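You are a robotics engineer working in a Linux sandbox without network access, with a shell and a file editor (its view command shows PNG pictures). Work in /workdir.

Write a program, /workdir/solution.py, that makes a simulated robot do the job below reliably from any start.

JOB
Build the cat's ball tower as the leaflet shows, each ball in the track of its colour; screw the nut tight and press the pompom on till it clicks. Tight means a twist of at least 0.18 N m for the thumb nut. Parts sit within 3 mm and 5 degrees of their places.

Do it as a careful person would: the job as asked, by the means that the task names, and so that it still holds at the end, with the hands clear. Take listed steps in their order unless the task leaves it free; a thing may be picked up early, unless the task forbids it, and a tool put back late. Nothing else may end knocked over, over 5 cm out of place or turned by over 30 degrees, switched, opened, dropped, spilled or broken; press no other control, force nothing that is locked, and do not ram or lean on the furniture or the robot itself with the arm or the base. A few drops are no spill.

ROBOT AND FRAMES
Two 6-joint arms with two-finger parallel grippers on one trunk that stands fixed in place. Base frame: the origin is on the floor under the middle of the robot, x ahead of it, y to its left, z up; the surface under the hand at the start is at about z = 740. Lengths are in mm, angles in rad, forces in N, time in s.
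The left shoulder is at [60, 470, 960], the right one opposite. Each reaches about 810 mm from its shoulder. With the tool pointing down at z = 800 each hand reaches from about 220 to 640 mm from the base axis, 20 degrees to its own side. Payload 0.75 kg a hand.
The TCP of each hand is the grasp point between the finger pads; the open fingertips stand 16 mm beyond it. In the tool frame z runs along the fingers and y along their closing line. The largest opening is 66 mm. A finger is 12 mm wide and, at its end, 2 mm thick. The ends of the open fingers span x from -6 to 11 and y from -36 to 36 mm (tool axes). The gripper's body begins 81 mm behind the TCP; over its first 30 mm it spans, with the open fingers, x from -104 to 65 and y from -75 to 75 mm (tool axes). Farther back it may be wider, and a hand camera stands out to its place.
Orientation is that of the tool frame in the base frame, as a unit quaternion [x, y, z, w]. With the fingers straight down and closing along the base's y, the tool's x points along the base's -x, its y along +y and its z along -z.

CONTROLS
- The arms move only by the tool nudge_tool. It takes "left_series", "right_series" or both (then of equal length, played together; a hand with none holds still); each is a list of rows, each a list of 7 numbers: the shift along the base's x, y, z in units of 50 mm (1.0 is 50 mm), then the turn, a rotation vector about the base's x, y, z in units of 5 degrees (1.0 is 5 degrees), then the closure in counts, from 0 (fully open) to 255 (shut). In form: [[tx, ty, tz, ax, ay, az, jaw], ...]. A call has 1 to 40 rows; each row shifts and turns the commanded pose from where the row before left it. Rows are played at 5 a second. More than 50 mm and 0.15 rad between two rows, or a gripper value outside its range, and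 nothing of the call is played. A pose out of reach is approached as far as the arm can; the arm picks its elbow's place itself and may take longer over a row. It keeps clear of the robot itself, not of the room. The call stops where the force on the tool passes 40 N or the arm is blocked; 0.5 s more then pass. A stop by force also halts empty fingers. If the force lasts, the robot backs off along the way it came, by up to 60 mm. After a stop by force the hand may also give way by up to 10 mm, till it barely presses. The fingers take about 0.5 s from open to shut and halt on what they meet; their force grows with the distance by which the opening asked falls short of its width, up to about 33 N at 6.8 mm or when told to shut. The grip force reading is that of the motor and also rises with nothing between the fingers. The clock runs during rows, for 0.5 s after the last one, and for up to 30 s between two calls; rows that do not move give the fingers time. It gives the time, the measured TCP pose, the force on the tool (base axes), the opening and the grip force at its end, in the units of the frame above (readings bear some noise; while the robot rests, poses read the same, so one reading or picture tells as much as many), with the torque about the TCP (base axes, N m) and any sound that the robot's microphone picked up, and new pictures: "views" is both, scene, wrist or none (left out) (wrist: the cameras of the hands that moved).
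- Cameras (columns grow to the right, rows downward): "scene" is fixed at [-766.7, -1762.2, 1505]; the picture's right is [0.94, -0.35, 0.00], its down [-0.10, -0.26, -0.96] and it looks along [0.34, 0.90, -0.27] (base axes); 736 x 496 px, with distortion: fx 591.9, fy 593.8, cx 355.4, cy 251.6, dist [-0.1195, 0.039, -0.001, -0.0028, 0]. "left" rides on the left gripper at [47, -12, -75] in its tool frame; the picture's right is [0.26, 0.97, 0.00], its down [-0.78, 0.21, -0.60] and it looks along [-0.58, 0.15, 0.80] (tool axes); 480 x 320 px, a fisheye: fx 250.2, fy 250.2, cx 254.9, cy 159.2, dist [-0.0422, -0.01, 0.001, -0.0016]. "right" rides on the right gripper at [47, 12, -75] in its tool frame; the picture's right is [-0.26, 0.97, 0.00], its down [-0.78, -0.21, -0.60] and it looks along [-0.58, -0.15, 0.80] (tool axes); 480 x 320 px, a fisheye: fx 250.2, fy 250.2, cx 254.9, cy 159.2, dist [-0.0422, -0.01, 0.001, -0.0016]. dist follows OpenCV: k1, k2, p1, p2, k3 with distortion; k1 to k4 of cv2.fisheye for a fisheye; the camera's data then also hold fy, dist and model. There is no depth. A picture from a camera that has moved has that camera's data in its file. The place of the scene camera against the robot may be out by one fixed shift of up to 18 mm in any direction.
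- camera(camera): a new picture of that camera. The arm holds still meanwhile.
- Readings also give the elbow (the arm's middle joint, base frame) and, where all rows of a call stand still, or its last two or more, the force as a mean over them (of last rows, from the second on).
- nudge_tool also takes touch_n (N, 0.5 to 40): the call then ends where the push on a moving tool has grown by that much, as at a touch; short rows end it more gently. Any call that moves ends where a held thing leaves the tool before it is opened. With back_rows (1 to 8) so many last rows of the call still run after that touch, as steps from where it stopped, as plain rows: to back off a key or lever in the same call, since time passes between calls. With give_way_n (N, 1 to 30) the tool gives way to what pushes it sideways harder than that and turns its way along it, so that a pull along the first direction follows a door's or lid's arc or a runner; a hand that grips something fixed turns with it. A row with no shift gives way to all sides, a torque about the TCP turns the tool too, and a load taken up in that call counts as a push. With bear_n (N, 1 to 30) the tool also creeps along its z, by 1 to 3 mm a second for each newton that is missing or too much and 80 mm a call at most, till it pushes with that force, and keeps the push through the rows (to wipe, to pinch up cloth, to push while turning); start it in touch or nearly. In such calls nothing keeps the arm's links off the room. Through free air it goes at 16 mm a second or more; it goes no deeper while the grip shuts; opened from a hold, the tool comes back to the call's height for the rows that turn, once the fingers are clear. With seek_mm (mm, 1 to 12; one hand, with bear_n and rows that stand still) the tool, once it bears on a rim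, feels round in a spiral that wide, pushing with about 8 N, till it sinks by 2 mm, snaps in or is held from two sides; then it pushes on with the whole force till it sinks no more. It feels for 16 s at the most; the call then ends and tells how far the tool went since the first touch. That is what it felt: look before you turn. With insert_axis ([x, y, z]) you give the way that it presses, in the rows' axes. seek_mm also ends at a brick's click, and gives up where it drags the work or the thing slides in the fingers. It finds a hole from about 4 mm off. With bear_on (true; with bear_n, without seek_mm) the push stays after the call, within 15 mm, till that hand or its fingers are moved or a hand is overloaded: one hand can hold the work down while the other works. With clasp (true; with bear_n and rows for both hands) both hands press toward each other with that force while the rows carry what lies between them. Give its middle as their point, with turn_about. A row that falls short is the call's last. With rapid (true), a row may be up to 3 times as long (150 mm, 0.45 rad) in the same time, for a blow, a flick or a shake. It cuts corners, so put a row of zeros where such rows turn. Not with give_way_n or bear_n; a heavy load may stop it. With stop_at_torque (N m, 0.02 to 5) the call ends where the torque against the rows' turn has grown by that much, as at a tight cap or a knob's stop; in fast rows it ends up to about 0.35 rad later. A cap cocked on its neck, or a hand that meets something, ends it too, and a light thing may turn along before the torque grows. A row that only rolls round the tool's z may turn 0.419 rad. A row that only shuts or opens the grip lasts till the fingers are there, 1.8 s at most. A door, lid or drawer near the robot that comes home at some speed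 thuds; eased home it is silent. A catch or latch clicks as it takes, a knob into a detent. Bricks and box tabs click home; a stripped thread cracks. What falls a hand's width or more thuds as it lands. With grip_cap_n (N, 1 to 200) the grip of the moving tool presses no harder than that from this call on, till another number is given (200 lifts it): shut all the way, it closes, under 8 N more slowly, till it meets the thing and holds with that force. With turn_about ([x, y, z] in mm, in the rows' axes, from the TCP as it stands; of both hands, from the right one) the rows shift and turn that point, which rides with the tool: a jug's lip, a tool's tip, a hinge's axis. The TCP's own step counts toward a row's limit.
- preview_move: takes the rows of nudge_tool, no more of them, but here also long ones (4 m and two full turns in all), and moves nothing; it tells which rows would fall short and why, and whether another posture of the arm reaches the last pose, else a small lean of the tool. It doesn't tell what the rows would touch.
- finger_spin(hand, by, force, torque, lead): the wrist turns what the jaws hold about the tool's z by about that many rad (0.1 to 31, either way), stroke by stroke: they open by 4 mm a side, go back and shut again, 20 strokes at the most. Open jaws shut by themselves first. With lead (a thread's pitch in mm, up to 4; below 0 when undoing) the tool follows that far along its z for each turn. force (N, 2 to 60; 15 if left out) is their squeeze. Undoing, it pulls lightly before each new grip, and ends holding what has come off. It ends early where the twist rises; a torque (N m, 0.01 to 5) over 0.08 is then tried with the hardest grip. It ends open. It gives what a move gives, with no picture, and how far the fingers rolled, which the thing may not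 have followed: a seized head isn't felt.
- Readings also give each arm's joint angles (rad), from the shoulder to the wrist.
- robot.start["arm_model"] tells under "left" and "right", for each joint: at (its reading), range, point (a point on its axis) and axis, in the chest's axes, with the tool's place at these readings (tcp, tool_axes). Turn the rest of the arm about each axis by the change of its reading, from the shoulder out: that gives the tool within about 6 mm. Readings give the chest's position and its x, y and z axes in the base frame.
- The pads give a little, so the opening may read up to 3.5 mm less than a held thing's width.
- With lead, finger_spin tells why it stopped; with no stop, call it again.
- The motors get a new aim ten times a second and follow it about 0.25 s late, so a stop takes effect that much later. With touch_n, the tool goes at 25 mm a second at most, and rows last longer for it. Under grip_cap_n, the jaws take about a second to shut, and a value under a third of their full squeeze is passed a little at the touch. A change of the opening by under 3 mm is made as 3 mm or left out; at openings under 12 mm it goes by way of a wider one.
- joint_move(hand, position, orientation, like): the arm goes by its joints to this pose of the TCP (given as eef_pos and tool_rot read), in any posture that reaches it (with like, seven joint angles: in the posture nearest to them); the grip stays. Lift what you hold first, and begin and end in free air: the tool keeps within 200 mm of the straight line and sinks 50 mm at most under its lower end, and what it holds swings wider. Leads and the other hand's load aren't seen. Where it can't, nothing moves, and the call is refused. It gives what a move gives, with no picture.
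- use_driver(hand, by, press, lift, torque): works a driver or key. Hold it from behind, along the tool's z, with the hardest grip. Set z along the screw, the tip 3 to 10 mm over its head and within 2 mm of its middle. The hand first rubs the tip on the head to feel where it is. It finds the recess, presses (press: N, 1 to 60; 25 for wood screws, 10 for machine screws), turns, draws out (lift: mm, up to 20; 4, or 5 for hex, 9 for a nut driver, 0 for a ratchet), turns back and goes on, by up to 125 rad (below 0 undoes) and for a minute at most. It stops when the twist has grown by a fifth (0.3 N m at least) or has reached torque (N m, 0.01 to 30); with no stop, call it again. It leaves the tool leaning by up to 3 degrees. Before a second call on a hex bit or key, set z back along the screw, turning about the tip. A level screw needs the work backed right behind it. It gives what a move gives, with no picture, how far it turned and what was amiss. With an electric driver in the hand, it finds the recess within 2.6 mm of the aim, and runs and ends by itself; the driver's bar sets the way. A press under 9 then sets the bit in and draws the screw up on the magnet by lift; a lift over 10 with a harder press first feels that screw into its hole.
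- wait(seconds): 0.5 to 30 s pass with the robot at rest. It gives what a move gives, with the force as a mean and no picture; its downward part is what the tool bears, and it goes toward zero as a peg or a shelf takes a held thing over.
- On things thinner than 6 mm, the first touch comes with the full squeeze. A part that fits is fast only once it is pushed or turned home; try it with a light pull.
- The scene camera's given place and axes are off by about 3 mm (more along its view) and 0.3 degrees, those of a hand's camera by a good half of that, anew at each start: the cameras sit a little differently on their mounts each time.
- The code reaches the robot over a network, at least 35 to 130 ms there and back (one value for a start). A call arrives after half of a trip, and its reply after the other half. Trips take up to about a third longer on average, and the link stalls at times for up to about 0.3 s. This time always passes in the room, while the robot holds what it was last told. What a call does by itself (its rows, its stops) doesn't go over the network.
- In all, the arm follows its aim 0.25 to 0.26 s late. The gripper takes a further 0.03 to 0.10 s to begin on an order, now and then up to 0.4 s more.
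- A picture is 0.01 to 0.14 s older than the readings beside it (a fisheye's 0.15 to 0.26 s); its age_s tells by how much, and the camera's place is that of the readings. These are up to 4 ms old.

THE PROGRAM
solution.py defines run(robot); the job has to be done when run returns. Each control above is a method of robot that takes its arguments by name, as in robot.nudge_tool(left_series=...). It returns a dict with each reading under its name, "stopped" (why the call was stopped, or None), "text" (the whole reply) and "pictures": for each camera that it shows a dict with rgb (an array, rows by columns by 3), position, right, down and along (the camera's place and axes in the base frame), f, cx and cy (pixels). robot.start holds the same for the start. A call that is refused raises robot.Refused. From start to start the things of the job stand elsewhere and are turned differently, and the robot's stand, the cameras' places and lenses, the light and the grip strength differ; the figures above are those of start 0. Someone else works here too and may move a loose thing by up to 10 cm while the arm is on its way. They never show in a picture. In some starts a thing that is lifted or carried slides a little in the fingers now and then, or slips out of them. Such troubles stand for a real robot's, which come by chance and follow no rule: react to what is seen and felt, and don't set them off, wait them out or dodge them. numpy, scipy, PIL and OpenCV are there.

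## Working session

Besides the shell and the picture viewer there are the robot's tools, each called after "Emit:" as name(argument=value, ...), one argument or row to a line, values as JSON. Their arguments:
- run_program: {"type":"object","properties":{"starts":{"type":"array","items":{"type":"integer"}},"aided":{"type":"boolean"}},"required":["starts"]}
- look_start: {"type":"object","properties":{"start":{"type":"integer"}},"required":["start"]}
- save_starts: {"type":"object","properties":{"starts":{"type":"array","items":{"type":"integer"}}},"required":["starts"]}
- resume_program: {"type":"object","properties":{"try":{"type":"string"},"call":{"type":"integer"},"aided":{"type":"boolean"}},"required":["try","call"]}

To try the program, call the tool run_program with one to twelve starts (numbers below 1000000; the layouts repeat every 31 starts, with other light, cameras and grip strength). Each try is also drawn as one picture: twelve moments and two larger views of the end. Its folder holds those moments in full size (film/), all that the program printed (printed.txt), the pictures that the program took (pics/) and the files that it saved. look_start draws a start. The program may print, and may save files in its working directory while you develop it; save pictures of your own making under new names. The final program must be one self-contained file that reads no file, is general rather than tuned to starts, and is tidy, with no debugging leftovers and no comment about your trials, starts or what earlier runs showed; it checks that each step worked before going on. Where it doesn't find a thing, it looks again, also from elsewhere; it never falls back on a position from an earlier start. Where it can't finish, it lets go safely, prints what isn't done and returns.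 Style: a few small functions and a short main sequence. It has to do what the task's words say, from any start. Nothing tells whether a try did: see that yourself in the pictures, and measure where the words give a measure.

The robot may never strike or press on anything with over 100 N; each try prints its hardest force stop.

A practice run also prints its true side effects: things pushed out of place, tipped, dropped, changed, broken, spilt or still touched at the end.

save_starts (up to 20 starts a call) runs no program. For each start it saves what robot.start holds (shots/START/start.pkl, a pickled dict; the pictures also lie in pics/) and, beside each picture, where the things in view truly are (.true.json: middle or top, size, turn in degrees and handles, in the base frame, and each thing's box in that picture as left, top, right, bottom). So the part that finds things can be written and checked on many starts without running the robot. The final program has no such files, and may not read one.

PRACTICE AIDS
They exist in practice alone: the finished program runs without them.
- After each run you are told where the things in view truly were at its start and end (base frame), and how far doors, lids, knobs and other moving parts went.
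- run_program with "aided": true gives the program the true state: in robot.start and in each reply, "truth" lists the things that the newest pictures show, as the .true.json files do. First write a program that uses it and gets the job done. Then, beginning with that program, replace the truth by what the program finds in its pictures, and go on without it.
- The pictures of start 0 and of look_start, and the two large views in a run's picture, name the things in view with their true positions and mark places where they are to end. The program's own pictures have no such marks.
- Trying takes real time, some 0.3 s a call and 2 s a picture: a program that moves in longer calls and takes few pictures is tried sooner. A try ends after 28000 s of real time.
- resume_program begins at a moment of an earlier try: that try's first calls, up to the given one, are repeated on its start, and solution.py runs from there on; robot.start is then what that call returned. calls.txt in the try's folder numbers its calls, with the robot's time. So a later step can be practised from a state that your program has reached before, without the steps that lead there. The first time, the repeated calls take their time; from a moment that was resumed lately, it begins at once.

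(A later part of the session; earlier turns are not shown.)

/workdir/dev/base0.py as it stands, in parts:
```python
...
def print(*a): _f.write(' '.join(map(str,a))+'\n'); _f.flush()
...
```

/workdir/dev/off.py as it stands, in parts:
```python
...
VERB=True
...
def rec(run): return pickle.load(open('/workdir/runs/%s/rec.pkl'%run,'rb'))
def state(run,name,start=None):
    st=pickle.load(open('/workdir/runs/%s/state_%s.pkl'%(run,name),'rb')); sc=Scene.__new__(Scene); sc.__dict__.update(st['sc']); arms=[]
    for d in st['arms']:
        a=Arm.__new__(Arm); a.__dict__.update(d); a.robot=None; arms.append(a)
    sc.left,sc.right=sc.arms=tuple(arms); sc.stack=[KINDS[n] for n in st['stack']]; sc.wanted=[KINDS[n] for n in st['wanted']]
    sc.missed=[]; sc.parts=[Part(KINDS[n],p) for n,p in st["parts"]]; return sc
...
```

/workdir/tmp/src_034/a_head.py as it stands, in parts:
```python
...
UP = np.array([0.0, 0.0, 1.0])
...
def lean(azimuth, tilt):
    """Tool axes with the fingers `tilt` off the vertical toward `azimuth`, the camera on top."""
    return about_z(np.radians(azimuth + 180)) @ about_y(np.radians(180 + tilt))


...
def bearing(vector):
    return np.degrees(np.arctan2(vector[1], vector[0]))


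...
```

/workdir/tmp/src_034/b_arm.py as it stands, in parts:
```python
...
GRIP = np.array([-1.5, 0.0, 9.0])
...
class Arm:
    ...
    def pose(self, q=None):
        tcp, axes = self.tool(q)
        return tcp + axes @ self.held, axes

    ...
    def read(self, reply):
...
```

Emit:
run_program(
  starts=[63,65,66,68,70,72,74,76,77,78,79,81],
  aided=true,
)

```text
start 63: the program ran to its end; ended at 2075 s after 918 calls; force stops 0; side effects: none; picture: runs/036_start63/film.png
truly, at the start (base frame, mm): tower base middle [488.0, -33.0, 850.0], turned -90.0 degrees; blue ball middle [487.0, -185.0, 756.0], turned 74.0 degrees; tower spacer middle [367.0, 288.0, 751.0], turned 171.0 degrees; green track middle [500.0, 262.0, 750.0], turned -90.0 degrees; green ball middle [476.0, -437.0, 756.0], turned 14.0 degrees; tower spacer middle [337.0, -23.0, 751.0], turned 167.0 degrees; yellow track middle [525.0, -308.0, 750.0], turned -90.0 degrees; yellow ball middle [427.0, -460.0, 756.0], turned 145.0 degrees; tower spacer middle [315.0, 355.0, 751.0], turned -124.0 degrees; orange track middle [372.0, -208.0, 750.0], turned -90.0 degrees; orange ball middle [393.0, -457.0, 756.0], turned -139.0 degrees; tower spacer middle [467.0, 127.0, 751.0], turned -47.0 degrees; tower roof middle [350.0, 137.0, 749.0], turned -91.0 degrees; thumb nut middle [574.0, -459.0, 747.0], turned -82.0 degrees; pompom teaser middle [668.0, -316.0, 752.0], turned 49.0 degrees; ball stand middle [338.0, -357.0, 744.0], turned -90.0 degrees
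truly, at the end (base frame, mm): tower base middle [488.0, -33.0, 850.0], turned -92.0 degrees; blue ball middle [454.0, -111.0, 766.0], turned 80.0 degrees; green track middle [488.0, -33.0, 799.0], turned -112.0 degrees; green ball middle [458.0, -99.0, 808.0], turned 61.0 degrees; tower spacer middle [488.0, -32.0, 904.0], turned 175.0 degrees; yellow track middle [488.0, -32.0, 841.0], turned -102.0 degrees; yellow ball middle [432.0, -55.0, 850.0], turned -24.0 degrees; orange track middle [488.0, -32.0, 883.0], turned -89.0 degrees; orange ball middle [442.0, -51.0, 892.0], turned -46.0 degrees; tower roof middle [488.0, -33.0, 924.0], turned -94.0 degrees; thumb nut middle [488.0, -33.0, 940.0], turned -20.0 degrees; pompom teaser middle [488.0, -33.0, 990.0], turned 59.0 degrees; dental chew box middle [350.0, -528.0, 756.0], turned -6.0 degrees; kitten food can middle [345.0, -618.0, 759.0], turned -90.0 degrees; ball stand middle [338.0, -357.0, 744.0], turned -90.0 degrees; puppy biscuit box middle [445.0, -563.0, 759.0], turned -86.0 degrees
Mishap: the right arm was stopped.
Mishap: the right arm was stopped.
The tower is built.

start 65: the program ran to its end; ended at 1751 s after 777 calls; force stops 0; side effects: none; picture: runs/036_start65/film.png
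truly, at the start (base frame, mm): tower base middle [488.0, -83.0, 850.0], turned -90.0 degrees; blue ball middle [671.0, -505.0, 756.0], turned -118.0 degrees; tower spacer middle [334.0, 189.0, 751.0], turned -115.0 degrees; green track middle [490.0, 226.0, 750.0], turned -85.0 degrees; green ball middle [330.0, -426.0, 760.0], turned 31.0 degrees; tower spacer middle [347.0, 302.0, 751.0], turned 82.0 degrees; yellow track middle [525.0, -358.0, 750.0], turned -90.0 degrees; yellow ball middle [592.0, -493.0, 756.0], turned -61.0 degrees; tower spacer middle [517.0, 69.0, 751.0], turned 52.0 degrees; orange track middle [363.0, -270.0, 750.0], turned -91.0 degrees; orange ball middle [300.0, -510.0, 756.0], turned -164.0 degrees; tower spacer middle [580.0, 71.0, 751.0], turned -168.0 degrees; tower roof middle [360.0, 77.0, 749.0], turned -90.0 degrees; thumb nut middle [511.0, -241.0, 747.0], turned -170.0 degrees; pompom teaser middle [502.0, -525.0, 752.0], turned 174.0 degrees; ball stand middle [358.0, -418.0, 744.0], turned -90.0 degrees
truly, at the end (base frame, mm): tower base middle [458.0, -64.0, 850.0], turned -91.0 degrees; blue ball middle [380.0, -98.0, 766.0], turned -46.0 degrees; green track middle [458.0, -64.0, 799.0], turned -103.0 degrees; green ball middle [391.0, -93.0, 808.0], turned 142.0 degrees; yellow track middle [458.0, -63.0, 841.0], turned -64.0 degrees; yellow ball middle [401.0, -89.0, 850.0], turned 8.0 degrees; orange track middle [458.0, -64.0, 883.0], turned -76.0 degrees; orange ball middle [412.0, -84.0, 892.0], turned -59.0 degrees; tower roof middle [458.0, -64.0, 924.0], turned -86.0 degrees; thumb nut middle [458.0, -64.0, 940.0], turned -158.0 degrees; pompom teaser middle [458.0, -64.0, 990.0], turned -87.0 degrees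; dental chew box middle [350.0, -578.0, 756.0], turned -6.0 degrees; ball stand middle [358.0, -418.0, 744.0], turned -90.0 degrees; puppy biscuit box middle [445.0, -613.0, 759.0], turned -86.0 degrees; kitten food can middle [345.0, -668.0, 759.0], turned -90.0 degrees; address label middle [575.0, -603.0, 815.0], turned -90.0 degrees
Mishap: the spacer is no longer where it was.
The tower is built.

start 66: the program ran to its end; ended at 1909 s after 835 calls; force stops 0; side effects: none; picture: runs/036_start66/film.png
truly, at the start (base frame, mm): tower base middle [488.0, -33.0, 850.0], turned -90.0 degrees; blue ball middle [398.0, -465.0, 756.0], turned 17.0 degrees; tower spacer middle [321.0, 231.0, 751.0], turned -13.0 degrees; green track middle [476.0, 277.0, 750.0], turned -96.0 degrees; green ball middle [292.0, -362.0, 760.0], turned 166.0 degrees; tower spacer middle [343.0, -98.0, 751.0], turned 165.0 degrees; yellow track middle [525.0, -308.0, 750.0], turned -90.0 degrees; yellow ball middle [306.0, -466.0, 756.0], turned 121.0 degrees; tower spacer middle [324.0, 313.0, 751.0], turned 54.0 degrees; orange track middle [372.0, -208.0, 750.0], turned -90.0 degrees; orange ball middle [366.0, -331.0, 764.0], turned 111.0 degrees; tower spacer middle [511.0, 128.0, 751.0], turned 55.0 degrees; tower roof middle [360.0, 127.0, 749.0], turned -90.0 degrees; thumb nut middle [469.0, -457.0, 747.0], turned 10.0 degrees; pompom teaser middle [580.0, -433.0, 752.0], turned 67.0 degrees; ball stand middle [339.0, -371.0, 744.0], turned -87.0 degrees
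truly, at the end (base frame, mm): tower base middle [488.0, -35.0, 850.0], turned -94.0 degrees; blue ball middle [412.0, 4.0, 766.0], turned 6.0 degrees; green track middle [488.0, -34.0, 799.0], turned -115.0 degrees; green ball middle [423.0, -2.0, 808.0], turned 147.0 degrees; yellow track middle [488.0, -34.0, 841.0], turned -68.0 degrees; yellow ball middle [428.0, -27.0, 850.0], turned -154.0 degrees; orange track middle [488.0, -34.0, 883.0], turned -88.0 degrees; orange ball middle [441.0, -51.0, 892.0], turned 159.0 degrees; tower roof middle [488.0, -34.0, 924.0], turned -90.0 degrees; thumb nut middle [488.0, -35.0, 940.0], turned 42.0 degrees; pompom teaser middle [488.0, -35.0, 990.0], turned -108.0 degrees; dental chew box middle [350.0, -528.0, 756.0], turned -6.0 degrees; ball stand middle [339.0, -370.0, 744.0], turned -87.0 degrees; puppy biscuit box middle [445.0, -563.0, 759.0], turned -86.0 degrees; kitten food can middle [345.0, -618.0, 759.0], turned -90.0 degrees; address label middle [575.0, -553.0, 815.0], turned -90.0 degrees
Mishap: the yellow ball was not found.
Mishap: the left arm was stopped.
The tower is built.

start 68: the program ran to its end; ended at 2953 s after 1017 calls; force stops 0; side effects: none; picture: runs/036_start68/film.png
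truly, at the start (base frame, mm): tower base middle [488.0, -83.0, 850.0], turned -90.0 degrees; blue ball middle [535.0, -479.0, 756.0], turned 29.0 degrees; tower spacer middle [294.0, 249.0, 751.0], turned -132.0 degrees; green track middle [498.0, 238.0, 750.0], turned -92.0 degrees; green ball middle [281.0, -378.0, 756.0], turned 38.0 degrees; tower spacer middle [360.0, 217.0, 751.0], turned 60.0 degrees; yellow track middle [525.0, -358.0, 750.0], turned -90.0 degrees; yellow ball middle [477.0, -243.0, 756.0], turned -174.0 degrees; tower spacer middle [319.0, 311.0, 751.0], turned 24.0 degrees; orange track middle [372.0, -258.0, 750.0], turned -90.0 degrees; orange ball middle [358.0, -511.0, 756.0], turned 66.0 degrees; tower spacer middle [471.0, 69.0, 751.0], turned 56.0 degrees; tower roof middle [360.0, 77.0, 749.0], turned -90.0 degrees; thumb nut middle [698.0, -438.0, 747.0], turned 168.0 degrees; pompom teaser middle [689.0, -357.0, 752.0], turned -51.0 degrees; ball stand middle [358.0, -418.0, 744.0], turned -90.0 degrees
truly, at the end (base frame, mm): tower base middle [450.0, -68.0, 850.0], turned -89.0 degrees; blue ball middle [372.0, -99.0, 766.0], turned 100.0 degrees; tower spacer middle [294.0, 258.0, 757.0], turned -158.0 degrees; green track middle [451.0, -69.0, 799.0], turned -120.0 degrees; green ball middle [423.0, -136.0, 808.0], turned -21.0 degrees; yellow track middle [451.0, -68.0, 841.0], turned -69.0 degrees; yellow ball middle [395.0, -90.0, 850.0], turned -152.0 degrees; orange track middle [451.0, -68.0, 883.0], turned -79.0 degrees; orange ball middle [358.0, -511.0, 756.0], turned 66.0 degrees; tower roof middle [360.0, 77.0, 749.0], turned -90.0 degrees; thumb nut middle [698.0, -438.0, 747.0], turned 168.0 degrees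; pompom teaser middle [689.0, -357.0, 752.0], turned -51.0 degrees; dental chew box middle [350.0, -578.0, 756.0], turned -6.0 degrees; ball stand middle [358.0, -418.0, 744.0], turned -90.0 degrees; puppy biscuit box middle [445.0, -613.0, 759.0], turned -86.0 degrees; kitten food can middle [345.0, -668.0, 759.0], turned -90.0 degrees
Mishap: the tower has been moved.
Mishap: the spacer did not go over the post.
Mishap: the spacer is no longer where it was.
Mishap: the spacer is no longer where it was.
Mishap: the spacer is no longer where it was.
Mishap: the spacer is no longer where it was.
Mishap: the spacer is no longer where it was.
Mishap: the spacer is no longer where it was.
Mishap: the spacer is no longer where it was.
Mishap: the spacer is no longer where it was.
Mishap: the spacer is no longer where it was.
Not done: stack spacer, lay ball orange ball, stack roof, stack nut, screw nut, fit teaser.

start 70: the program ran to its end; ended at 2695 s after 931 calls; force stops 0; side effects: none; picture: runs/036_start70/film.png
truly, at the start (base frame, mm): tower base middle [488.0, -83.0, 850.0], turned -90.0 degrees; blue ball middle [352.0, -493.0, 756.0], turned -163.0 degrees; tower spacer middle [358.0, 237.0, 751.0], turned -173.0 degrees; green track middle [500.0, 212.0, 750.0], turned -90.0 degrees; green ball middle [519.0, -232.0, 756.0], turned -120.0 degrees; tower spacer middle [299.0, 232.0, 751.0], turned -69.0 degrees; yellow track middle [525.0, -358.0, 750.0], turned -90.0 degrees; yellow ball middle [548.0, -486.0, 756.0], turned 124.0 degrees; tower spacer middle [323.0, -49.0, 751.0], turned -72.0 degrees; orange track middle [372.0, -258.0, 750.0], turned -90.0 degrees; orange ball middle [365.0, -433.0, 760.0], turned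 -66.0 degrees; tower spacer middle [362.0, 318.0, 751.0], turned 82.0 degrees; tower roof middle [335.0, 86.0, 749.0], turned -90.0 degrees; thumb nut middle [765.0, -369.0, 747.0], turned 42.0 degrees; pompom teaser middle [455.0, -463.0, 752.0], turned 127.0 degrees; ball stand middle [357.0, -404.0, 744.0], turned -90.0 degrees
truly, at the end (base frame, mm): tower base middle [472.0, -67.0, 850.0], turned -94.0 degrees; blue ball middle [394.0, -100.0, 766.0], turned -66.0 degrees; green track middle [472.0, -67.0, 799.0], turned -104.0 degrees; green ball middle [444.0, -134.0, 808.0], turned -106.0 degrees; tower spacer middle [300.0, 232.0, 757.0], turned 20.0 degrees; yellow track middle [472.0, -68.0, 841.0], turned -70.0 degrees; yellow ball middle [416.0, -92.0, 850.0], turned 172.0 degrees; orange track middle [472.0, -68.0, 883.0], turned -74.0 degrees; orange ball middle [365.0, -433.0, 760.0], turned -66.0 degrees; tower roof middle [335.0, 86.0, 749.0], turned -90.0 degrees; thumb nut middle [765.0, -369.0, 747.0], turned 42.0 degrees; pompom teaser middle [455.0, -463.0, 752.0], turned 127.0 degrees; dental chew box middle [350.0, -578.0, 756.0], turned -6.0 degrees; ball stand middle [357.0, -404.0, 744.0], turned -90.0 degrees; puppy biscuit box middle [445.0, -613.0, 759.0], turned -86.0 degrees; kitten food can middle [345.0, -668.0, 759.0], turned -90.0 degrees
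Mishap: the spacer did not go over the post.
Mishap: the spacer is no longer where it was.
Mishap: the spacer is no longer where it was.
Mishap: the spacer is no longer where it was.
Mishap: the spacer is no longer where it was.
Mishap: the spacer is no longer where it was.
Mishap: the spacer is no longer where it was.
Mishap: the spacer is no longer where it was.
Mishap: the spacer is no longer where it was.
Mishap: the spacer is no longer where it was.
Not done: stack spacer, lay ball orange ball, stack roof, stack nut, screw nut, fit teaser.

start 72: the program ran to its end; ended at 1519 s after 700 calls; force stops 0; side effects: none; picture: runs/036_start72/film.png
truly, at the start (base frame, mm): tower base middle [538.0, -83.0, 850.0], turned -90.0 degrees; blue ball middle [316.0, -399.0, 756.0], turned 115.0 degrees; tower spacer middle [371.0, 309.0, 751.0], turned 80.0 degrees; green track middle [550.0, 212.0, 750.0], turned -90.0 degrees; green ball middle [439.0, -513.0, 756.0], turned 36.0 degrees; tower spacer middle [415.0, 223.0, 751.0], turned 22.0 degrees; yellow track middle [575.0, -358.0, 750.0], turned -90.0 degrees; yellow ball middle [347.0, -138.0, 756.0], turned -73.0 degrees; tower spacer middle [544.0, 70.0, 751.0], turned -93.0 degrees; orange track middle [422.0, -258.0, 750.0], turned -90.0 degrees; orange ball middle [356.0, -514.0, 756.0], turned 167.0 degrees; tower spacer middle [614.0, 75.0, 751.0], turned -85.0 degrees; tower roof middle [396.0, 108.0, 749.0], turned -99.0 degrees; thumb nut middle [612.0, -497.0, 747.0], turned 94.0 degrees; pompom teaser middle [523.0, -514.0, 752.0], turned 171.0 degrees; ball stand middle [408.0, -418.0, 744.0], turned -90.0 degrees
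truly, at the end (base frame, mm): tower base middle [464.0, -56.0, 850.0], turned -91.0 degrees; blue ball middle [385.0, -88.0, 766.0], turned 172.0 degrees; green track middle [464.0, -56.0, 799.0], turned -110.0 degrees; green ball middle [397.0, -84.0, 808.0], turned 113.0 degrees; yellow track middle [464.0, -56.0, 841.0], turned -39.0 degrees; yellow ball middle [407.0, -80.0, 850.0], turned -64.0 degrees; orange track middle [464.0, -56.0, 883.0], turned -77.0 degrees; orange ball middle [419.0, -77.0, 892.0], turned -103.0 degrees; tower roof middle [464.0, -56.0, 924.0], turned -112.0 degrees; thumb nut middle [464.0, -56.0, 940.0], turned 133.0 degrees; pompom teaser middle [464.0, -56.0, 990.0], turned -121.0 degrees; dental chew box middle [400.0, -578.0, 756.0], turned -6.0 degrees; ball stand middle [408.0, -418.0, 744.0], turned -90.0 degrees; kitten food can middle [395.0, -668.0, 759.0], turned -90.0 degrees; puppy biscuit box middle [495.0, -613.0, 759.0], turned -86.0 degrees; address label middle [625.0, -603.0, 815.0], turned -90.0 degrees
The tower is built.

start 74: the program ran to its end; ended at 1704 s after 821 calls; force stops 0; side effects: none; picture: runs/036_start74/film.png
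truly, at the start (base frame, mm): tower base middle [538.0, -83.0, 850.0], turned -90.0 degrees; blue ball middle [414.0, -540.0, 756.0], turned -148.0 degrees; tower spacer middle [367.0, 295.0, 751.0], turned 124.0 degrees; green track middle [535.0, 244.0, 750.0], turned -91.0 degrees; green ball middle [352.0, -511.0, 756.0], turned 46.0 degrees; tower spacer middle [370.0, 177.0, 751.0], turned -148.0 degrees; yellow track middle [575.0, -358.0, 750.0], turned -90.0 degrees; yellow ball middle [561.0, -222.0, 756.0], turned 88.0 degrees; tower spacer middle [390.0, -135.0, 751.0], turned 109.0 degrees; orange track middle [415.0, -278.0, 750.0], turned -89.0 degrees; orange ball middle [586.0, -497.0, 756.0], turned -164.0 degrees; tower spacer middle [563.0, 106.0, 751.0], turned 166.0 degrees; tower roof middle [410.0, 77.0, 749.0], turned -90.0 degrees; thumb nut middle [707.0, -422.0, 747.0], turned 25.0 degrees; pompom teaser middle [512.0, -516.0, 752.0], turned 137.0 degrees; ball stand middle [408.0, -418.0, 744.0], turned -90.0 degrees
truly, at the end (base frame, mm): tower base middle [493.0, -32.0, 850.0], turned -95.0 degrees; blue ball middle [423.0, -80.0, 766.0], turned 1.0 degrees; green track middle [493.0, -33.0, 799.0], turned -115.0 degrees; green ball middle [424.0, -55.0, 808.0], turned 133.0 degrees; yellow track middle [493.0, -32.0, 841.0], turned -64.0 degrees; yellow ball middle [463.0, -85.0, 850.0], turned 99.0 degrees; orange track middle [492.0, -32.0, 883.0], turned -79.0 degrees; orange ball middle [447.0, -49.0, 892.0], turned -108.0 degrees; tower roof middle [492.0, -32.0, 924.0], turned -104.0 degrees; thumb nut middle [493.0, -32.0, 940.0], turned 23.0 degrees; pompom teaser middle [493.0, -32.0, 990.0], turned -109.0 degrees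; dental chew box middle [400.0, -578.0, 756.0], turned -6.0 degrees; ball stand middle [408.0, -418.0, 744.0], turned -90.0 degrees; kitten food can middle [395.0, -668.0, 759.0], turned -90.0 degrees; puppy biscuit box middle [495.0, -613.0, 759.0], turned -86.0 degrees; address label middle [625.0, -603.0, 815.0], turned -90.0 degrees
The tower is built.

start 76: the program ran to its end; ended at 1589 s after 768 calls; force stops 0; side effects: none; picture: runs/036_start76/film.png
truly, at the start (base frame, mm): tower base middle [488.0, -33.0, 850.0], turned -90.0 degrees; blue ball middle [546.0, -456.0, 756.0], turned -117.0 degrees; tower spacer middle [291.0, 311.0, 751.0], turned -153.0 degrees; green track middle [560.0, 296.0, 750.0], turned -82.0 degrees; green ball middle [480.0, -470.0, 756.0], turned -32.0 degrees; tower spacer middle [380.0, 291.0, 751.0], turned 62.0 degrees; yellow track middle [525.0, -308.0, 750.0], turned -90.0 degrees; yellow ball middle [710.0, -307.0, 756.0], turned -127.0 degrees; tower spacer middle [313.0, -75.0, 751.0], turned 178.0 degrees; orange track middle [354.0, -220.0, 750.0], turned -89.0 degrees; orange ball middle [351.0, -346.0, 760.0], turned 161.0 degrees; tower spacer middle [331.0, 375.0, 751.0], turned -50.0 degrees; tower roof middle [345.0, 146.0, 749.0], turned -94.0 degrees; thumb nut middle [304.0, -455.0, 747.0], turned -89.0 degrees; pompom teaser middle [577.0, -180.0, 752.0], turned 127.0 degrees; ball stand middle [358.0, -368.0, 744.0], turned -90.0 degrees
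truly, at the end (base frame, mm): tower base middle [490.0, -38.0, 850.0], turned -95.0 degrees; blue ball middle [408.0, -64.0, 766.0], turned -40.0 degrees; green track middle [490.0, -37.0, 799.0], turned -113.0 degrees; green ball middle [421.0, -61.0, 808.0], turned 46.0 degrees; yellow track middle [490.0, -37.0, 841.0], turned -74.0 degrees; yellow ball middle [459.0, -92.0, 850.0], turned -100.0 degrees; orange track middle [490.0, -37.0, 883.0], turned -78.0 degrees; orange ball middle [469.0, -80.0, 892.0], turned 162.0 degrees; tower roof middle [490.0, -37.0, 924.0], turned -101.0 degrees; thumb nut middle [490.0, -38.0, 940.0], turned -35.0 degrees; pompom teaser middle [490.0, -38.0, 990.0], turned -74.0 degrees; dental chew box middle [350.0, -528.0, 756.0], turned -6.0 degrees; ball stand middle [358.0, -368.0, 744.0], turned -90.0 degrees; kitten food can middle [345.0, -618.0, 759.0], turned -90.0 degrees; puppy biscuit box middle [445.0, -563.0, 759.0], turned -86.0 degrees; address label middle [575.0, -553.0, 815.0], turned -90.0 degrees
The tower is built.

start 77: the program ran to its end; ended at 1729 s after 762 calls; force stops 0; side effects: none; picture: runs/036_start77/film.png
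truly, at the start (base frame, mm): tower base middle [488.0, -33.0, 850.0], turned -90.0 degrees; blue ball middle [305.0, -461.0, 756.0], turned -77.0 degrees; tower spacer middle [308.0, 310.0, 751.0], turned 39.0 degrees; green track middle [499.0, 269.0, 750.0], turned -90.0 degrees; green ball middle [518.0, -182.0, 756.0], turned 58.0 degrees; tower spacer middle [357.0, 246.0, 751.0], turned 92.0 degrees; yellow track middle [525.0, -308.0, 750.0], turned -90.0 degrees; yellow ball middle [386.0, -371.0, 760.0], turned -157.0 degrees; tower spacer middle [447.0, 126.0, 751.0], turned -99.0 degrees; orange track middle [369.0, -213.0, 750.0], turned -91.0 degrees; orange ball middle [408.0, -453.0, 756.0], turned 24.0 degrees; tower spacer middle [501.0, 137.0, 751.0], turned -84.0 degrees; tower roof middle [346.0, 147.0, 749.0], turned -89.0 degrees; thumb nut middle [468.0, -454.0, 747.0], turned -154.0 degrees; pompom teaser middle [692.0, -364.0, 752.0], turned -44.0 degrees; ball tower leaflet middle [712.0, -33.0, 873.0], turned -90.0 degrees
truly, at the end (base frame, mm): tower base middle [488.0, -33.0, 850.0], turned -90.0 degrees; blue ball middle [410.0, -68.0, 766.0], turned 1.0 degrees; green track middle [488.0, -33.0, 799.0], turned -113.0 degrees; green ball middle [461.0, -101.0, 808.0], turned 68.0 degrees; yellow track middle [488.0, -33.0, 841.0], turned -107.0 degrees; yellow ball middle [463.0, -90.0, 850.0], turned -129.0 degrees; orange track middle [488.0, -33.0, 883.0], turned -84.0 degrees; orange ball middle [443.0, -56.0, 892.0], turned 103.0 degrees; tower roof middle [488.0, -33.0, 924.0], turned -92.0 degrees; thumb nut middle [488.0, -33.0, 940.0], turned -128.0 degrees; pompom teaser middle [488.0, -33.0, 990.0], turned -98.0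 degrees; dental chew box middle [350.0, -528.0, 756.0], turned -6.0 degrees; ball stand middle [358.0, -368.0, 744.0], turned -90.0 degrees; puppy biscuit box middle [445.0, -563.0, 759.0], turned -86.0 degrees; kitten food can middle [345.0, -618.0, 759.0], turned -90.0 degrees; address label middle [575.0, -553.0, 815.0], turned -90.0 degrees
Mishap: the spacer is no longer where it was.
The tower is built.

start 78: the program ran to its end; ended at 2261 s after 1012 calls; force stops 0; side effects: none; picture: runs/036_start78/film.png
truly, at the start (base frame, mm): tower base middle [488.0, -33.0, 850.0], turned -90.0 degrees; blue ball middle [314.0, -455.0, 756.0], turned 13.0 degrees; tower spacer middle [323.0, 352.0, 751.0], turned 5.0 degrees; green track middle [484.0, 278.0, 750.0], turned -85.0 degrees; green ball middle [339.0, -365.0, 760.0], turned 11.0 degrees; tower spacer middle [307.0, 252.0, 751.0], turned -16.0 degrees; yellow track middle [537.0, -342.0, 750.0], turned -88.0 degrees; yellow ball middle [389.0, -337.0, 762.0], turned -90.0 degrees; tower spacer middle [322.0, -76.0, 751.0], turned -47.0 degrees; orange track middle [372.0, -208.0, 750.0], turned -90.0 degrees; orange ball middle [389.0, -399.0, 762.0], turned -111.0 degrees; tower spacer middle [309.0, -13.0, 751.0], turned 90.0 degrees; tower roof middle [360.0, 127.0, 749.0], turned -90.0 degrees; thumb nut middle [276.0, -328.0, 747.0], turned 90.0 degrees; pompom teaser middle [748.0, -346.0, 752.0], turned 77.0 degrees; ball stand middle [358.0, -368.0, 744.0], turned -90.0 degrees
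truly, at the end (base frame, mm): tower base middle [487.0, -33.0, 850.0], turned -93.0 degrees; blue ball middle [430.0, -94.0, 766.0], turned -31.0 degrees; green track middle [488.0, -32.0, 799.0], turned -112.0 degrees; green ball middle [419.0, -53.0, 808.0], turned 42.0 degrees; yellow track middle [488.0, -32.0, 841.0], turned -84.0 degrees; yellow ball middle [430.0, -53.0, 850.0], turned -48.0 degrees; orange track middle [488.0, -32.0, 883.0], turned -87.0 degrees; orange ball middle [464.0, -76.0, 892.0], turned -76.0 degrees; tower roof middle [488.0, -33.0, 924.0], turned -96.0 degrees; thumb nut middle [487.0, -33.0, 940.0], turned -67.0 degrees; pompom teaser middle [487.0, -33.0, 990.0], turned -146.0 degrees; dental chew box middle [350.0, -528.0, 756.0], turned -6.0 degrees; kitten food can middle [345.0, -618.0, 759.0], turned -90.0 degrees; puppy biscuit box middle [445.0, -563.0, 759.0], turned -86.0 degrees; ball stand middle [359.0, -368.0, 744.0], turned -90.0 degrees; address label middle [575.0, -553.0, 815.0], turned -90.0 degrees
Mishap: the right arm was stopped.
Mishap: the right arm was stopped.
Mishap: the right arm was stopped.
The tower is built.

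start 79: the program ran to its end; ended at 1917 s after 846 calls; force stops 0; side effects: none; picture: runs/036_start79/film.png
truly, at the start (base frame, mm): tower base middle [488.0, -33.0, 850.0], turned -90.0 degrees; blue ball middle [402.0, -465.0, 756.0], turned 110.0 degrees; tower spacer middle [364.0, 318.0, 751.0], turned -151.0 degrees; green track middle [504.0, 260.0, 750.0], turned -89.0 degrees; green ball middle [348.0, -461.0, 756.0], turned 88.0 degrees; tower spacer middle [333.0, -69.0, 751.0], turned 52.0 degrees; yellow track middle [525.0, -308.0, 750.0], turned -90.0 degrees; yellow ball middle [433.0, -394.0, 756.0], turned 96.0 degrees; tower spacer middle [317.0, 42.0, 751.0], turned 122.0 degrees; orange track middle [356.0, -229.0, 750.0], turned -91.0 degrees; orange ball middle [269.0, -383.0, 756.0], turned 128.0 degrees; tower spacer middle [540.0, 125.0, 751.0], turned -92.0 degrees; tower roof middle [352.0, 148.0, 749.0], turned -83.0 degrees; thumb nut middle [459.0, -435.0, 747.0], turned 4.0 degrees; pompom teaser middle [506.0, -187.0, 752.0], turned -75.0 degrees; ball stand middle [359.0, -370.0, 744.0], turned -91.0 degrees
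truly, at the end (base frame, mm): tower base middle [477.0, -20.0, 850.0], turned -98.0 degrees; blue ball middle [398.0, -48.0, 766.0], turned -92.0 degrees; green track middle [478.0, -20.0, 799.0], turned -115.0 degrees; green ball middle [409.0, -41.0, 808.0], turned 174.0 degrees; yellow track middle [478.0, -20.0, 841.0], turned -114.0 degrees; yellow ball middle [420.0, -38.0, 850.0], turned 152.0 degrees; orange track middle [477.0, -20.0, 883.0], turned -106.0 degrees; orange ball middle [455.0, -64.0, 892.0], turned 37.0 degrees; tower roof middle [477.0, -20.0, 924.0], turned -100.0 degrees; thumb nut middle [477.0, -20.0, 940.0], turned 12.0 degrees; pompom teaser middle [477.0, -20.0, 990.0], turned -108.0 degrees; dental chew box middle [350.0, -528.0, 756.0], turned -6.0 degrees; ball stand middle [359.0, -370.0, 744.0], turned -91.0 degrees; puppy biscuit box middle [445.0, -563.0, 759.0], turned -86.0 degrees; kitten food can middle [345.0, -618.0, 759.0], turned -90.0 degrees; address label middle [575.0, -553.0, 815.0], turned -90.0 degrees
Mishap: the spacer is no longer where it was.
Mishap: the left arm was stopped.
The tower is built.

start 81: the program ran to its end; ended at 1553 s after 702 calls; force stops 0; side effects: none; picture: runs/036_start81/film.png
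truly, at the start (base frame, mm): tower base middle [488.0, -32.0, 850.0], turned -90.0 degrees; blue ball middle [297.0, -463.0, 756.0], turned -11.0 degrees; tower spacer middle [341.0, 316.0, 751.0], turned -20.0 degrees; green track middle [500.0, 262.0, 750.0], turned -90.0 degrees; green ball middle [310.0, -30.0, 756.0], turned -94.0 degrees; tower spacer middle [279.0, 372.0, 751.0], turned -102.0 degrees; yellow track middle [525.0, -307.0, 750.0], turned -90.0 degrees; yellow ball middle [288.0, -328.0, 756.0], turned -98.0 degrees; tower spacer middle [496.0, 122.0, 751.0], turned -110.0 degrees; orange track middle [364.0, -217.0, 750.0], turned -88.0 degrees; orange ball middle [414.0, -461.0, 756.0], turned -96.0 degrees; tower spacer middle [574.0, 121.0, 751.0], turned -96.0 degrees; tower roof middle [348.0, 140.0, 749.0], turned -96.0 degrees; thumb nut middle [491.0, -438.0, 747.0], turned -145.0 degrees; pompom teaser middle [705.0, -349.0, 752.0], turned -60.0 degrees; ball stand middle [358.0, -367.0, 744.0], turned -90.0 degrees
truly, at the end (base frame, mm): tower base middle [483.0, -25.0, 850.0], turned -95.0 degrees; blue ball middle [404.0, -57.0, 766.0], turned 73.0 degrees; green track middle [483.0, -25.0, 799.0], turned -114.0 degrees; green ball middle [451.0, -91.0, 808.0], turned -119.0 degrees; yellow track middle [483.0, -25.0, 841.0], turned -67.0 degrees; yellow ball middle [456.0, -79.0, 850.0], turned -179.0 degrees; orange track middle [483.0, -25.0, 883.0], turned -94.0 degrees; orange ball middle [438.0, -44.0, 892.0], turned -16.0 degrees; tower roof middle [483.0, -25.0, 924.0], turned -102.0 degrees; thumb nut middle [483.0, -25.0, 940.0], turned -128.0 degrees; pompom teaser middle [483.0, -25.0, 990.0], turned -97.0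 degrees; dental chew box middle [350.0, -528.0, 756.0], turned -6.0 degrees; ball stand middle [358.0, -367.0, 744.0], turned -90.0 degrees; kitten food can middle [345.0, -618.0, 759.0], turned -90.0 degrees; puppy biscuit box middle [445.0, -562.0, 759.0], turned -86.0 degrees; address label middle [575.0, -553.0, 815.0], turned -90.0 degrees
The tower is built.
```

```bash
cd /workdir; for s in 68 70; do echo "== $s"; n=$(grep -n "did not go over" runs/036_start$s/out.txt | head -1 | cut -d: -f1); sed -n "$((n-42)),$((n+8))p" runs/036_start$s/out.txt | grep -v "^    cand" | cut -c1-150; done
```

```text
== 68
      sink [ 0.88 -0.09 -5.43] 949 [ 0.7 -0.3 -0.2]
      sink [ 0.05  0.3  -1.73] 935 [ 3.6 -3.4 -1.8]
      sink [-0.63  0.67  0.62] 924 [ 1.1 -0.4 -0.2]
      sink [-0.49  0.23 -0.22] 914 [0.7 0.3 0.8]
      sink [-0.47  0.02 -0.31] 883 [-2.4  2.7  0.7]
      sink [-0.3  -0.02  0.88] 854 [-0.9  0.8  0.7]
      sink [-0.03 -0.36 -0.11] 824 [-3.9  4.8  2.1]
      sink [ 0.12 -0.01 -1.02] 795 [-0.2  0.4  0. ]
      sink [0.14 0.02 1.58] 791 [-0.6  3.2  1.1]
      sink [ 0.25 -0.07  1.58] 791 [-2.5  2.4  1.4]
      sink [ 0.3  -0.31  1.42] 790 [-7.7 11.   9.8]
  seat [ 0.3  -0.31  1.42] [-7.7 11.   9.8]
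  truth [('tower base', [450.0, -68.0, 850.0], 0), ('green track', [451.0, -68.0, 799.0], 0)]
spacer [(0.16, 'left'), (0.3, 'left'), (0.34, 'left')]
  tower green track 789 [ 0.42 -0.81] 0.98
  sight spacer [-0.04  0.16  0.  ] 0.85
      sink [ 1.17 -0.67  1.48] 796 [-0.3 -0.1  1.4]
      sink [-0.99 -0.48  0.32] 779 [-1.8  1.1  2.3]
  sight spacer [0.31 0.05 0.  ] 0.79
      sink [ 1.13 -0.44  0.8 ] 758 [-0.7  1.2  2. ]
  sight spacer [-0.15  0.    0.  ] 0.81
  at grip [ 1.07 -0.73  0.56] [-0.2  0.1  1.5]
  closed 32.9
  held spacer swing -0.3 (0.80) [-0.11  0.09 -0.11] 0.77 32.9 
  carry 35 [42, 42, 42, 42, 42, 42, 42, 42, 74, 78, 78, 78, 226, 230] True
  held spacer swing 12.7 (0.21) [-3.23  4.23 -2.96] 0.17 31.8 
  tower green track 789 [0.07 0.05] 0.98
  tower green track 789 [-0.54 -0.68] 1.0
  check_tower spacer 1.0 0.9
      sink [-1.15 -1.79  3.47] 958 [-2.9  2.5 10.5]
  STUCK 0.8 0 [ -1.62  -1.15 958.04] [-2.9  2.5 10.5]
      sink [ 3.08 -1.68  5.24] 961 [ 3.7 -3.5  0.3]
      sink [ 2.83 -2.09  8.91] 958 [ 0.6 -0.7  7.1]
  STUCK 1.8 0 [  1.76  -0.64 957.83] [ 0.6 -0.7  7.1]
      sink [ 0.22 -0.54  1.83] 957 [-4.   3.2  4.3]
      sink [ 0.75 -1.4  11.62] 957 [-1.7  2.  10.4]
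  STUCK 1.2 1.8 [ -1.41  -1.5  956.7 ] [-1.7  2.  10.4]
      sink [ 0.48 -0.12  4.43] 960 [ 1.8 -2.4  0.2]
      sink [ 1.93 -2.46  7.57] 956 [ 0.2 -0.3 10.4]
  STUCK 1.2 -1.8 [  2.67  -0.42 955.59] [ 0.2 -0.3 10.4]
      sink [ 0.26 -1.11  0.65] 956 [0.8 0.3 5.3]
  STUCK -1.2 0 [  0.98  -2.08 955.84] [0.8 0.3 5.3]
MISHAP the spacer did not go over the post
  carry 32 [228, 228, 228, 228, 228, 228, 228, 228, 228, 228, 228, 228, 228] True
      sink [-1.03  0.76  0.55] 747 [-1.1  0.7  1.4]
      sink [-0.09  0.54  0.01] 739 [-0.4  0.8  1.6]
  put [-0.09  0.54 -0.99] [-0.4  0.8  1.6]
  tower green track 789 [-0.75 -1.07] 1.0
  tower green track 789 [-0.22  0.22] 1.0
== 70
  held yellow track swing -0.6 (0.73) [0.27 0.28 0.22] 0.48 28.5 
  carry 9 [230, 230, 230, 230] True
  held yellow track swing 1.5 (0.85) [-0.22 -0.07 -0.19] 0.81 28.5 
  tower green track 789 [-0.03 -0.  ] 1.0
      sink [-0.68 -0.85  0.73] 955 [ 0.2  0.4 -0.5]
      sink [0.54 0.29 0.27] 944 [ 0.9 -0.9  0.3]
      sink [-0.24  0.29 -0.32] 931 [ 0.2 -0.2  1. ]
      sink [ 0.5  -0.15  1.14] 920 [ 0.7 -0.5  0.4]
      sink [ 0.5  -0.58 -0.04] 914 [ 0.3  0.4 -0.2]
      sink [ 0.19 -0.59 -0.59] 883 [-0.1 -1.5 -0.5]
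      sink [ 0.24 -0.83 -0.24] 853 [-1.2 -2.6  1.7]
      sink [ 0.19 -0.69 -0.21] 838 [-2.  -2.6  1.5]
      sink [ 0.01 -0.61  0.3 ] 831 [-1.8 -3.5  2.7]
  seat [ 0.01 -0.61  0.3 ] [-1.8 -3.5  2.7]
  truth [('tower base', [472.0, -67.0, 850.0], 0), ('yellow track', [472.0, -67.0, 841.0], 0)]
spacer [(0.17, 'left'), (0.59, 'left'), (0.79, 'right')]
  tower yellow track 831 [0.22 0.96] 1.0
  sight spacer [-0.1   0.79  0.  ] 0.9
      sink [ 0.1   1.5  -1.43] 794 [-1.7  0.2  1.5]
      sink [ 0.72  1.14 -0.15] 779 [-0.8  0.3  0.6]
  sight spacer [0.03 0.   0.  ] 0.81
      sink [0.39 0.69 0.39] 757 [-0.8 -0.2  1.4]
  sight spacer [ 0.27 -0.19  0.  ] 0.86
  at grip [-0.01 -0.78  0.83] [-1.5  0.3  1.2]
  closed 32.7
  held spacer swing 1.0 (0.83) [0.54 0.29 0.53] 0.81 32.7 
  carry 35 [42, 42, 42, 42, 42, 42, 42, 42, 74, 118, 118, 118, 226, 230] True
  held spacer swing -41.6 (0.20) [-3.21  1.41 -2.86] 0.12 31.8 
  tower yellow track 831 [0.3  0.07] 1.0
  tower yellow track 831 [-0.15 -1.68] 1.0
  check_tower spacer 1.0 1.7
      sink [ 3.54 -1.06  8.88] 962 [ 3.5 -3.   2. ]
      sink [ 3.51 -1.8  11.27] 961 [ 0.8 -0.9 10.5]
  STUCK 0.8 0 [  3.03  -1.16 960.92] [ 0.8 -0.9 10.5]
      sink [ 0.48 -2.35  4.79] 960 [-0.1  0.9  6.6]
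  STUCK 1.8 0 [ -0.61  -0.91 960.14] [-0.1  0.9  6.6]
      sink [-0.52 -0.77  2.58] 958 [0.3 0.2 7.2]
  STUCK 1.2 1.8 [ -2.68  -0.9  958.48] [0.3 0.2 7.2]
      sink [-0.51 -0.27  1.79] 958 [-0.4  0.9  6.9]
  STUCK 1.2 -1.8 [  0.2    1.78 957.87] [-0.4  0.9  6.9]
      sink [-0.25 -2.04  2.4 ] 957 [ 0.4 -0.5  8.5]
  STUCK -1.2 0 [  0.48  -3.   957.06] [ 0.4 -0.5  8.5]
MISHAP the spacer did not go over the post
  carry 32 [231, 231, 231, 231, 231, 231, 231, 231, 231, 231, 231, 231, 231] True
      sink [ 0.42 -0.34  0.59] 747 [0.4 0.9 1.3]
      sink [ 0.31 -0.76  0.27] 739 [-1.2 -0.8  0.3]
  put [ 0.31 -0.76 -0.73] [-1.2 -0.8  0.3]
  tower yellow track 831 [-0.25 -2.31] 1.0
  tower yellow track 831 [-0.21  0.44] 1.0
```

```bash
cd /workdir; grep -H -B3 "arm was stopped" runs/036_*/out.txt | sed 's/.*036_start//; s/out.txt//; s/approached as far as the arm can//; s/(1 is at the shoulder)//' | cut -c1-220
```

```text
63/-  at grip [-0.24 -0.44 -0.83] [ 1.8  0.7 -1.8]
63/-  closed 23.0
63/-   #718 nudge_tool 1513.5 stopped in row 6 (right hand): the held thing left the tool; the commanded pose is now the measured one ['stopped in row 6 (right hand): the held thing left the tool; the commanded pose is n
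63/:MISHAP the right arm was stopped
--
63/-  at grip [-0.57  0.91  0.32] [-2.  -1.3  1.1]
63/-  closed 22.8
63/-   #790 nudge_tool 1739.1 stopped in row 8 (right hand): the held thing left the tool; the commanded pose is now the measured one ['stopped in row 8 (right hand): the held thing left the tool; the commanded pose is n
63/:MISHAP the right arm was stopped
--
66/-      sink [-0.67 -1.42  0.57] 894 [ 1.9 -8.1  4. ]
66/-  seat [-0.67 -1.42  0.57] [ 1.9 -8.1  4. ]
66/-   #417 nudge_tool 990.8 None ["left hand out of reach, : row 1 (row 1: the arm can't take that pose from this posture; short by 0.0 mm and 0.052 rad)"]
66/:MISHAP the left arm was stopped
--
78/-  held yellow track swing 0.1 (0.97) [ 0.26 -0.16  0.25] 0.87 28.5 
78/-  carry 25 [235, 235, 235, 235, 235, 235, 235, 235, 235] True
78/-   #218 nudge_tool 530.9 stopped in row 18 (right hand): the held thing left the tool; the commanded pose is now the measured one ['heard: thud', 'stopped in row 18 (right hand): the held thing left the tool; the com
78/:MISHAP the right arm was stopped
--
78/-  held orange track swing -0.7 (1.02) [0.2  0.41 0.2 ] 0.9 28.3 
78/-  carry 18 [235, 235, 235, 235, 235] True
78/-   #376 nudge_tool 897.5 stopped in row 4 (right hand): the held thing left the tool; the commanded pose is now the measured one ['stopped in row 4 (right hand): the held thing left the tool; the commanded pose is no
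78/:MISHAP the right arm was stopped
--
78/-  at grip [ 0.5  -0.22  0.07] [-0.6 -0.7  1.4]
78/-  closed 22.6
78/-   #870 nudge_tool 1933.1 stopped in row 5 (right hand): the held thing left the tool; the commanded pose is now the measured one ['stopped in row 5 (right hand): the held thing left the tool; the commanded pose is n
78/:MISHAP the right arm was stopped
--
79/-  held green track swing -0.0 (1.01) [-0.11  0.14 -0.1 ] 0.99 29.3 
79/-  carry 22 [235, 235, 235, 235, 235, 235, 235] True
79/-   #197 nudge_tool 570.6 stopped in row 4 (left hand): the held thing left the tool; the commanded pose is now the measured one ['stopped in row 4 (left hand): the held thing left the tool; the commanded pose is now 
79/:MISHAP the left arm was stopped
```

```bash
cd /workdir; cat > tmp/t8.py <<'E'
exec(open('/workdir/dev/off.py').read()); VERB=False
ims=[]
for run in ('036_start68','036_start70','033_start7'):
    R=rec(run); row=[]; last=None
    for i,(nm,kw,r) in enumerate(R):
        if kw.get('views')!='wrist': continue
        side='left' if 'left_series' in kw else 'right'
        if kw[side+'_series'][-1][6]==255 and 31<r[side+'_opening']<34:
            sp=[t for t in r.get('truth') or [] if t['name']=='tower spacer']
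            tcp=np.array(r[side+'_eef_pos']); t=min(sp,key=lambda t:np.linalg.norm(np.array(t['centre'])-tcp)) if sp else None
            if t and t['tilt']>10 and t['centre'][2]>900 and not row:
                print(run,i,side,r[side+'_opening'],tcp,t); row=[last,r['pictures'][side]['rgb']]
            last=r['pictures'][side]['rgb']
    if row: ims.append(np.hstack(row))
cv2.imwrite('tmp/v.png',np.vstack(ims)[...,::-1])
E
python tmp/t8.py | cut -c1-300; grep -n "held spacer\|held nut" runs/03[356]_*/out.txt | awk '{ if ($NF=="SWUNG" || $(NF-1)<0.6) print }' | cut -c6-140
```

```text
036_start68 272 left 31.8 [ 445.4  -62.  1002.8] {'name': 'tower spacer', 'centre': [443.0, -62.0, 991.0], 'size': [34.0, 34.0, 22.0], 'yaw': -162.0, 'tilt': 62, 'foot_top_z': [966.0, 1015.0]}
036_start70 275 left 31.8 [459.8 -68.6 979.2] {'name': 'tower spacer', 'centre': [463.0, -64.0, 977.0], 'size': [34.0, 34.0, 22.0], 'yaw': -46.0, 'tilt': 67, 'foot_top_z': [954.0, 1000.0]}
033_start0/out.txt:125:  held spacer swing 8.0 (0.89) [-0.33 -0.03 -0.31] 0.87 32.6 SWUNG
033_start18/out.txt:117:  held spacer swing 15.1 (1.01) [-1.07 -0.03 -1.03] 1.0 32.1 SWUNG
033_start5/out.txt:267:  held spacer swing 3.5 (0.59) [ 0.24 -0.    0.23] 0.56 32.8 
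033_start5/out.txt:334:  held spacer swing -22.1 (0.43) [ 0.26 -0.29  0.23] 0.52 31.9 
035_start44/out.txt:394:  held nut swing 0.0 (0.00) [0.73 0.01 0.78] 0.55 30.7 
035_start50/out.txt:49:  held spacer swing 5.8 (0.81) [-0.09 -0.05 -0.08] 0.79 32.9 SWUNG
035_start50/out.txt:123:  held spacer swing 7.1 (0.83) [-0.18  0.12 -0.17] 0.82 32.5 SWUNG
035_start55/out.txt:194:  held spacer swing 1.1 (0.67) [0.07 0.33 0.06] 0.56 32.6 
035_start59/out.txt:119:  held spacer swing 7.5 (0.79) [0.06 0.4  0.05] 0.79 32.9 SWUNG
036_start66/out.txt:116:  held spacer swing 6.6 (0.90) [0.2  0.15 0.18] 0.85 32.6 SWUNG
036_start68/out.txt:120:  held spacer swing 5.9 (0.71) [-0.24  0.25 -0.23] 0.7 32.2 SWUNG
036_start68/out.txt:197:  held spacer swing 12.7 (0.21) [-3.23  4.23 -2.96] 0.17 31.8 
036_start70/out.txt:214:  held spacer swing -41.6 (0.20) [-3.21  1.41 -2.86] 0.12 31.8 
036_start72/out.txt:206:  held spacer swing 20.4 (0.50) [ 0.5  -0.29  0.45] 0.49 32.7 
036_start74/out.txt:79:  held spacer swing 5.7 (0.88) [-0.04  0.04 -0.04] 0.85 32.2 SWUNG
036_start77/out.txt:86:  held spacer swing 5.8 (0.88) [ 0.28 -0.6   0.24] 0.87 32.7 SWUNG
036_start78/out.txt:51:  held spacer swing 7.2 (0.81) [-0.78 -0.35 -0.73] 0.76 31.8 SWUNG
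036_start78/out.txt:347:  held spacer swing 1.2 (0.90) [-0.26  0.16 -0.25] 0.58 32.7 
```

View /workdir/tmp/v.png

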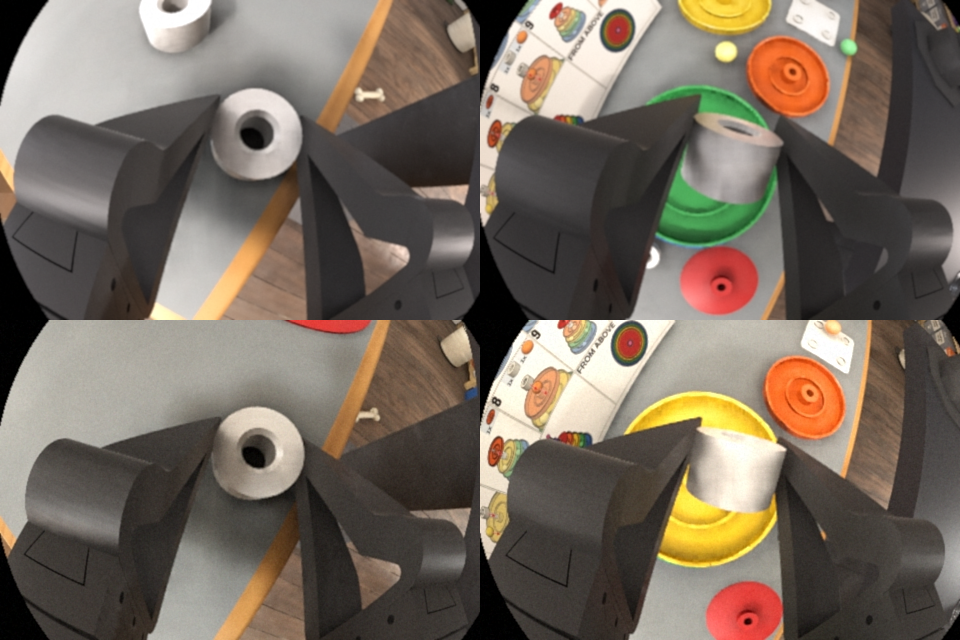

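```bash
cd /workdir; cat > tmp/t9.py <<'E'
exec(open('/workdir/dev/off.py').read()); VERB=False
for run,n,base in (('036_start68',271,[450,-68,740]),('036_start70',274,[472,-67,740])):
    R=rec(run); sc=state(run,'survey'); a=sc.left
    nm,kw,r=R[n]; rows=np.array(kw['left_series']); print(run,nm,len(rows),R[n-1][2]['time_s'],r['time_s'],r['left_contact_force'])
    a.read(r); a.held=GRIP+lean(0,44).T@(-14*UP); end=a.pose()[0]; print(' end',end-base,'hand bearing',bearing(a.pose()[1][:,2]))
    rel=-np.cumsum(rows[::-1,:3]*50,0)[:12]
    print(' before end:',[tuple(map(int,x.round())) for x in rel[1:]])
E
python tmp/t9.py; grep -h -B1 "held spacer.*SWUNG" runs/03[356]_*/out.txt | grep -v "^--" | cut -c1-110
```

```text
036_start68 nudge_tool 39 689.0 697.7 [0.7, 0.0, -1.1]
 end [ -3.58   2.77 234.74] hand bearing -80.38371779642677
 before end: [(0, 0, 0), (2, -2, -42), (-4, 11, -42), (-11, 24, -42), (-19, 39, -11), (-19, 39, -11), (-19, 41, -40), (-19, 43, -70), (-19, 44, -100), (-19, 46, -129), (-21, 49, -161)]
036_start70 nudge_tool 37 619.4 627.6 [-4.7, 3.9, -0.9]
 end [-12.96  -1.49 221.03] hand bearing -80.38079904264237
 before end: [(0, 0, 0), (0, 0, -5), (-8, 13, -5), (-15, 26, -4), (-23, 40, 10), (-23, 40, 10), (-25, 42, -17), (-27, 45, -44), (-29, 48, -71), (-32, 52, -116), (-39, 65, -116)]
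  carry 32 [42, 42, 42, 42, 42, 42, 42, 74, 78, 78, 226, 230, 230] True
  held spacer swing 8.0 (0.89) [-0.33 -0.03 -0.31] 0.87 32.6 SWUNG
  carry 38 [42, 42, 42, 42, 42, 42, 42, 42, 42, 42, 74, 78, 78, 226, 230, 230] True
  held spacer swing 15.1 (1.01) [-1.07 -0.03 -1.03] 1.0 32.1 SWUNG
  carry 36 [74, 86, 102, 102, 102, 102, 102, 102, 102, 102, 102, 102, 226, 230, 230] True
  held spacer swing 5.8 (0.81) [-0.09 -0.05 -0.08] 0.79 32.9 SWUNG
  carry 42 [42, 42, 78, 94, 102, 102, 134, 146, 146, 146, 146, 146, 146, 146, 146, 146, 226, 230] True
  held spacer swing 7.1 (0.83) [-0.18  0.12 -0.17] 0.82 32.5 SWUNG
  carry 33 [42, 42, 42, 42, 42, 42, 42, 74, 78, 78, 78, 226, 230] True
  held spacer swing 7.5 (0.79) [0.06 0.4  0.05] 0.79 32.9 SWUNG
  carry 32 [42, 42, 42, 42, 42, 42, 42, 74, 78, 78, 226, 230, 230] True
  held spacer swing 6.6 (0.90) [0.2  0.15 0.18] 0.85 32.6 SWUNG
  carry 38 [42, 42, 42, 42, 42, 42, 42, 42, 42, 42, 42, 42, 42, 226, 230] True
  held spacer swing 5.9 (0.71) [-0.24  0.25 -0.23] 0.7 32.2 SWUNG
  carry 35 [42, 42, 42, 42, 42, 42, 42, 42, 42, 42, 42, 226, 230, 230] True
  held spacer swing 5.7 (0.88) [-0.04  0.04 -0.04] 0.85 32.2 SWUNG
  carry 32 [42, 42, 42, 42, 42, 42, 42, 42, 42, 42, 226, 230] True
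  held spacer swing 5.8 (0.88) [ 0.28 -0.6   0.24] 0.87 32.7 SWUNG
  carry 34 [42, 42, 42, 42, 42, 42, 42, 42, 42, 42, 42, 226, 230] True
  held spacer swing 7.2 (0.81) [-0.78 -0.35 -0.73] 0.76 31.8 SWUNG
```

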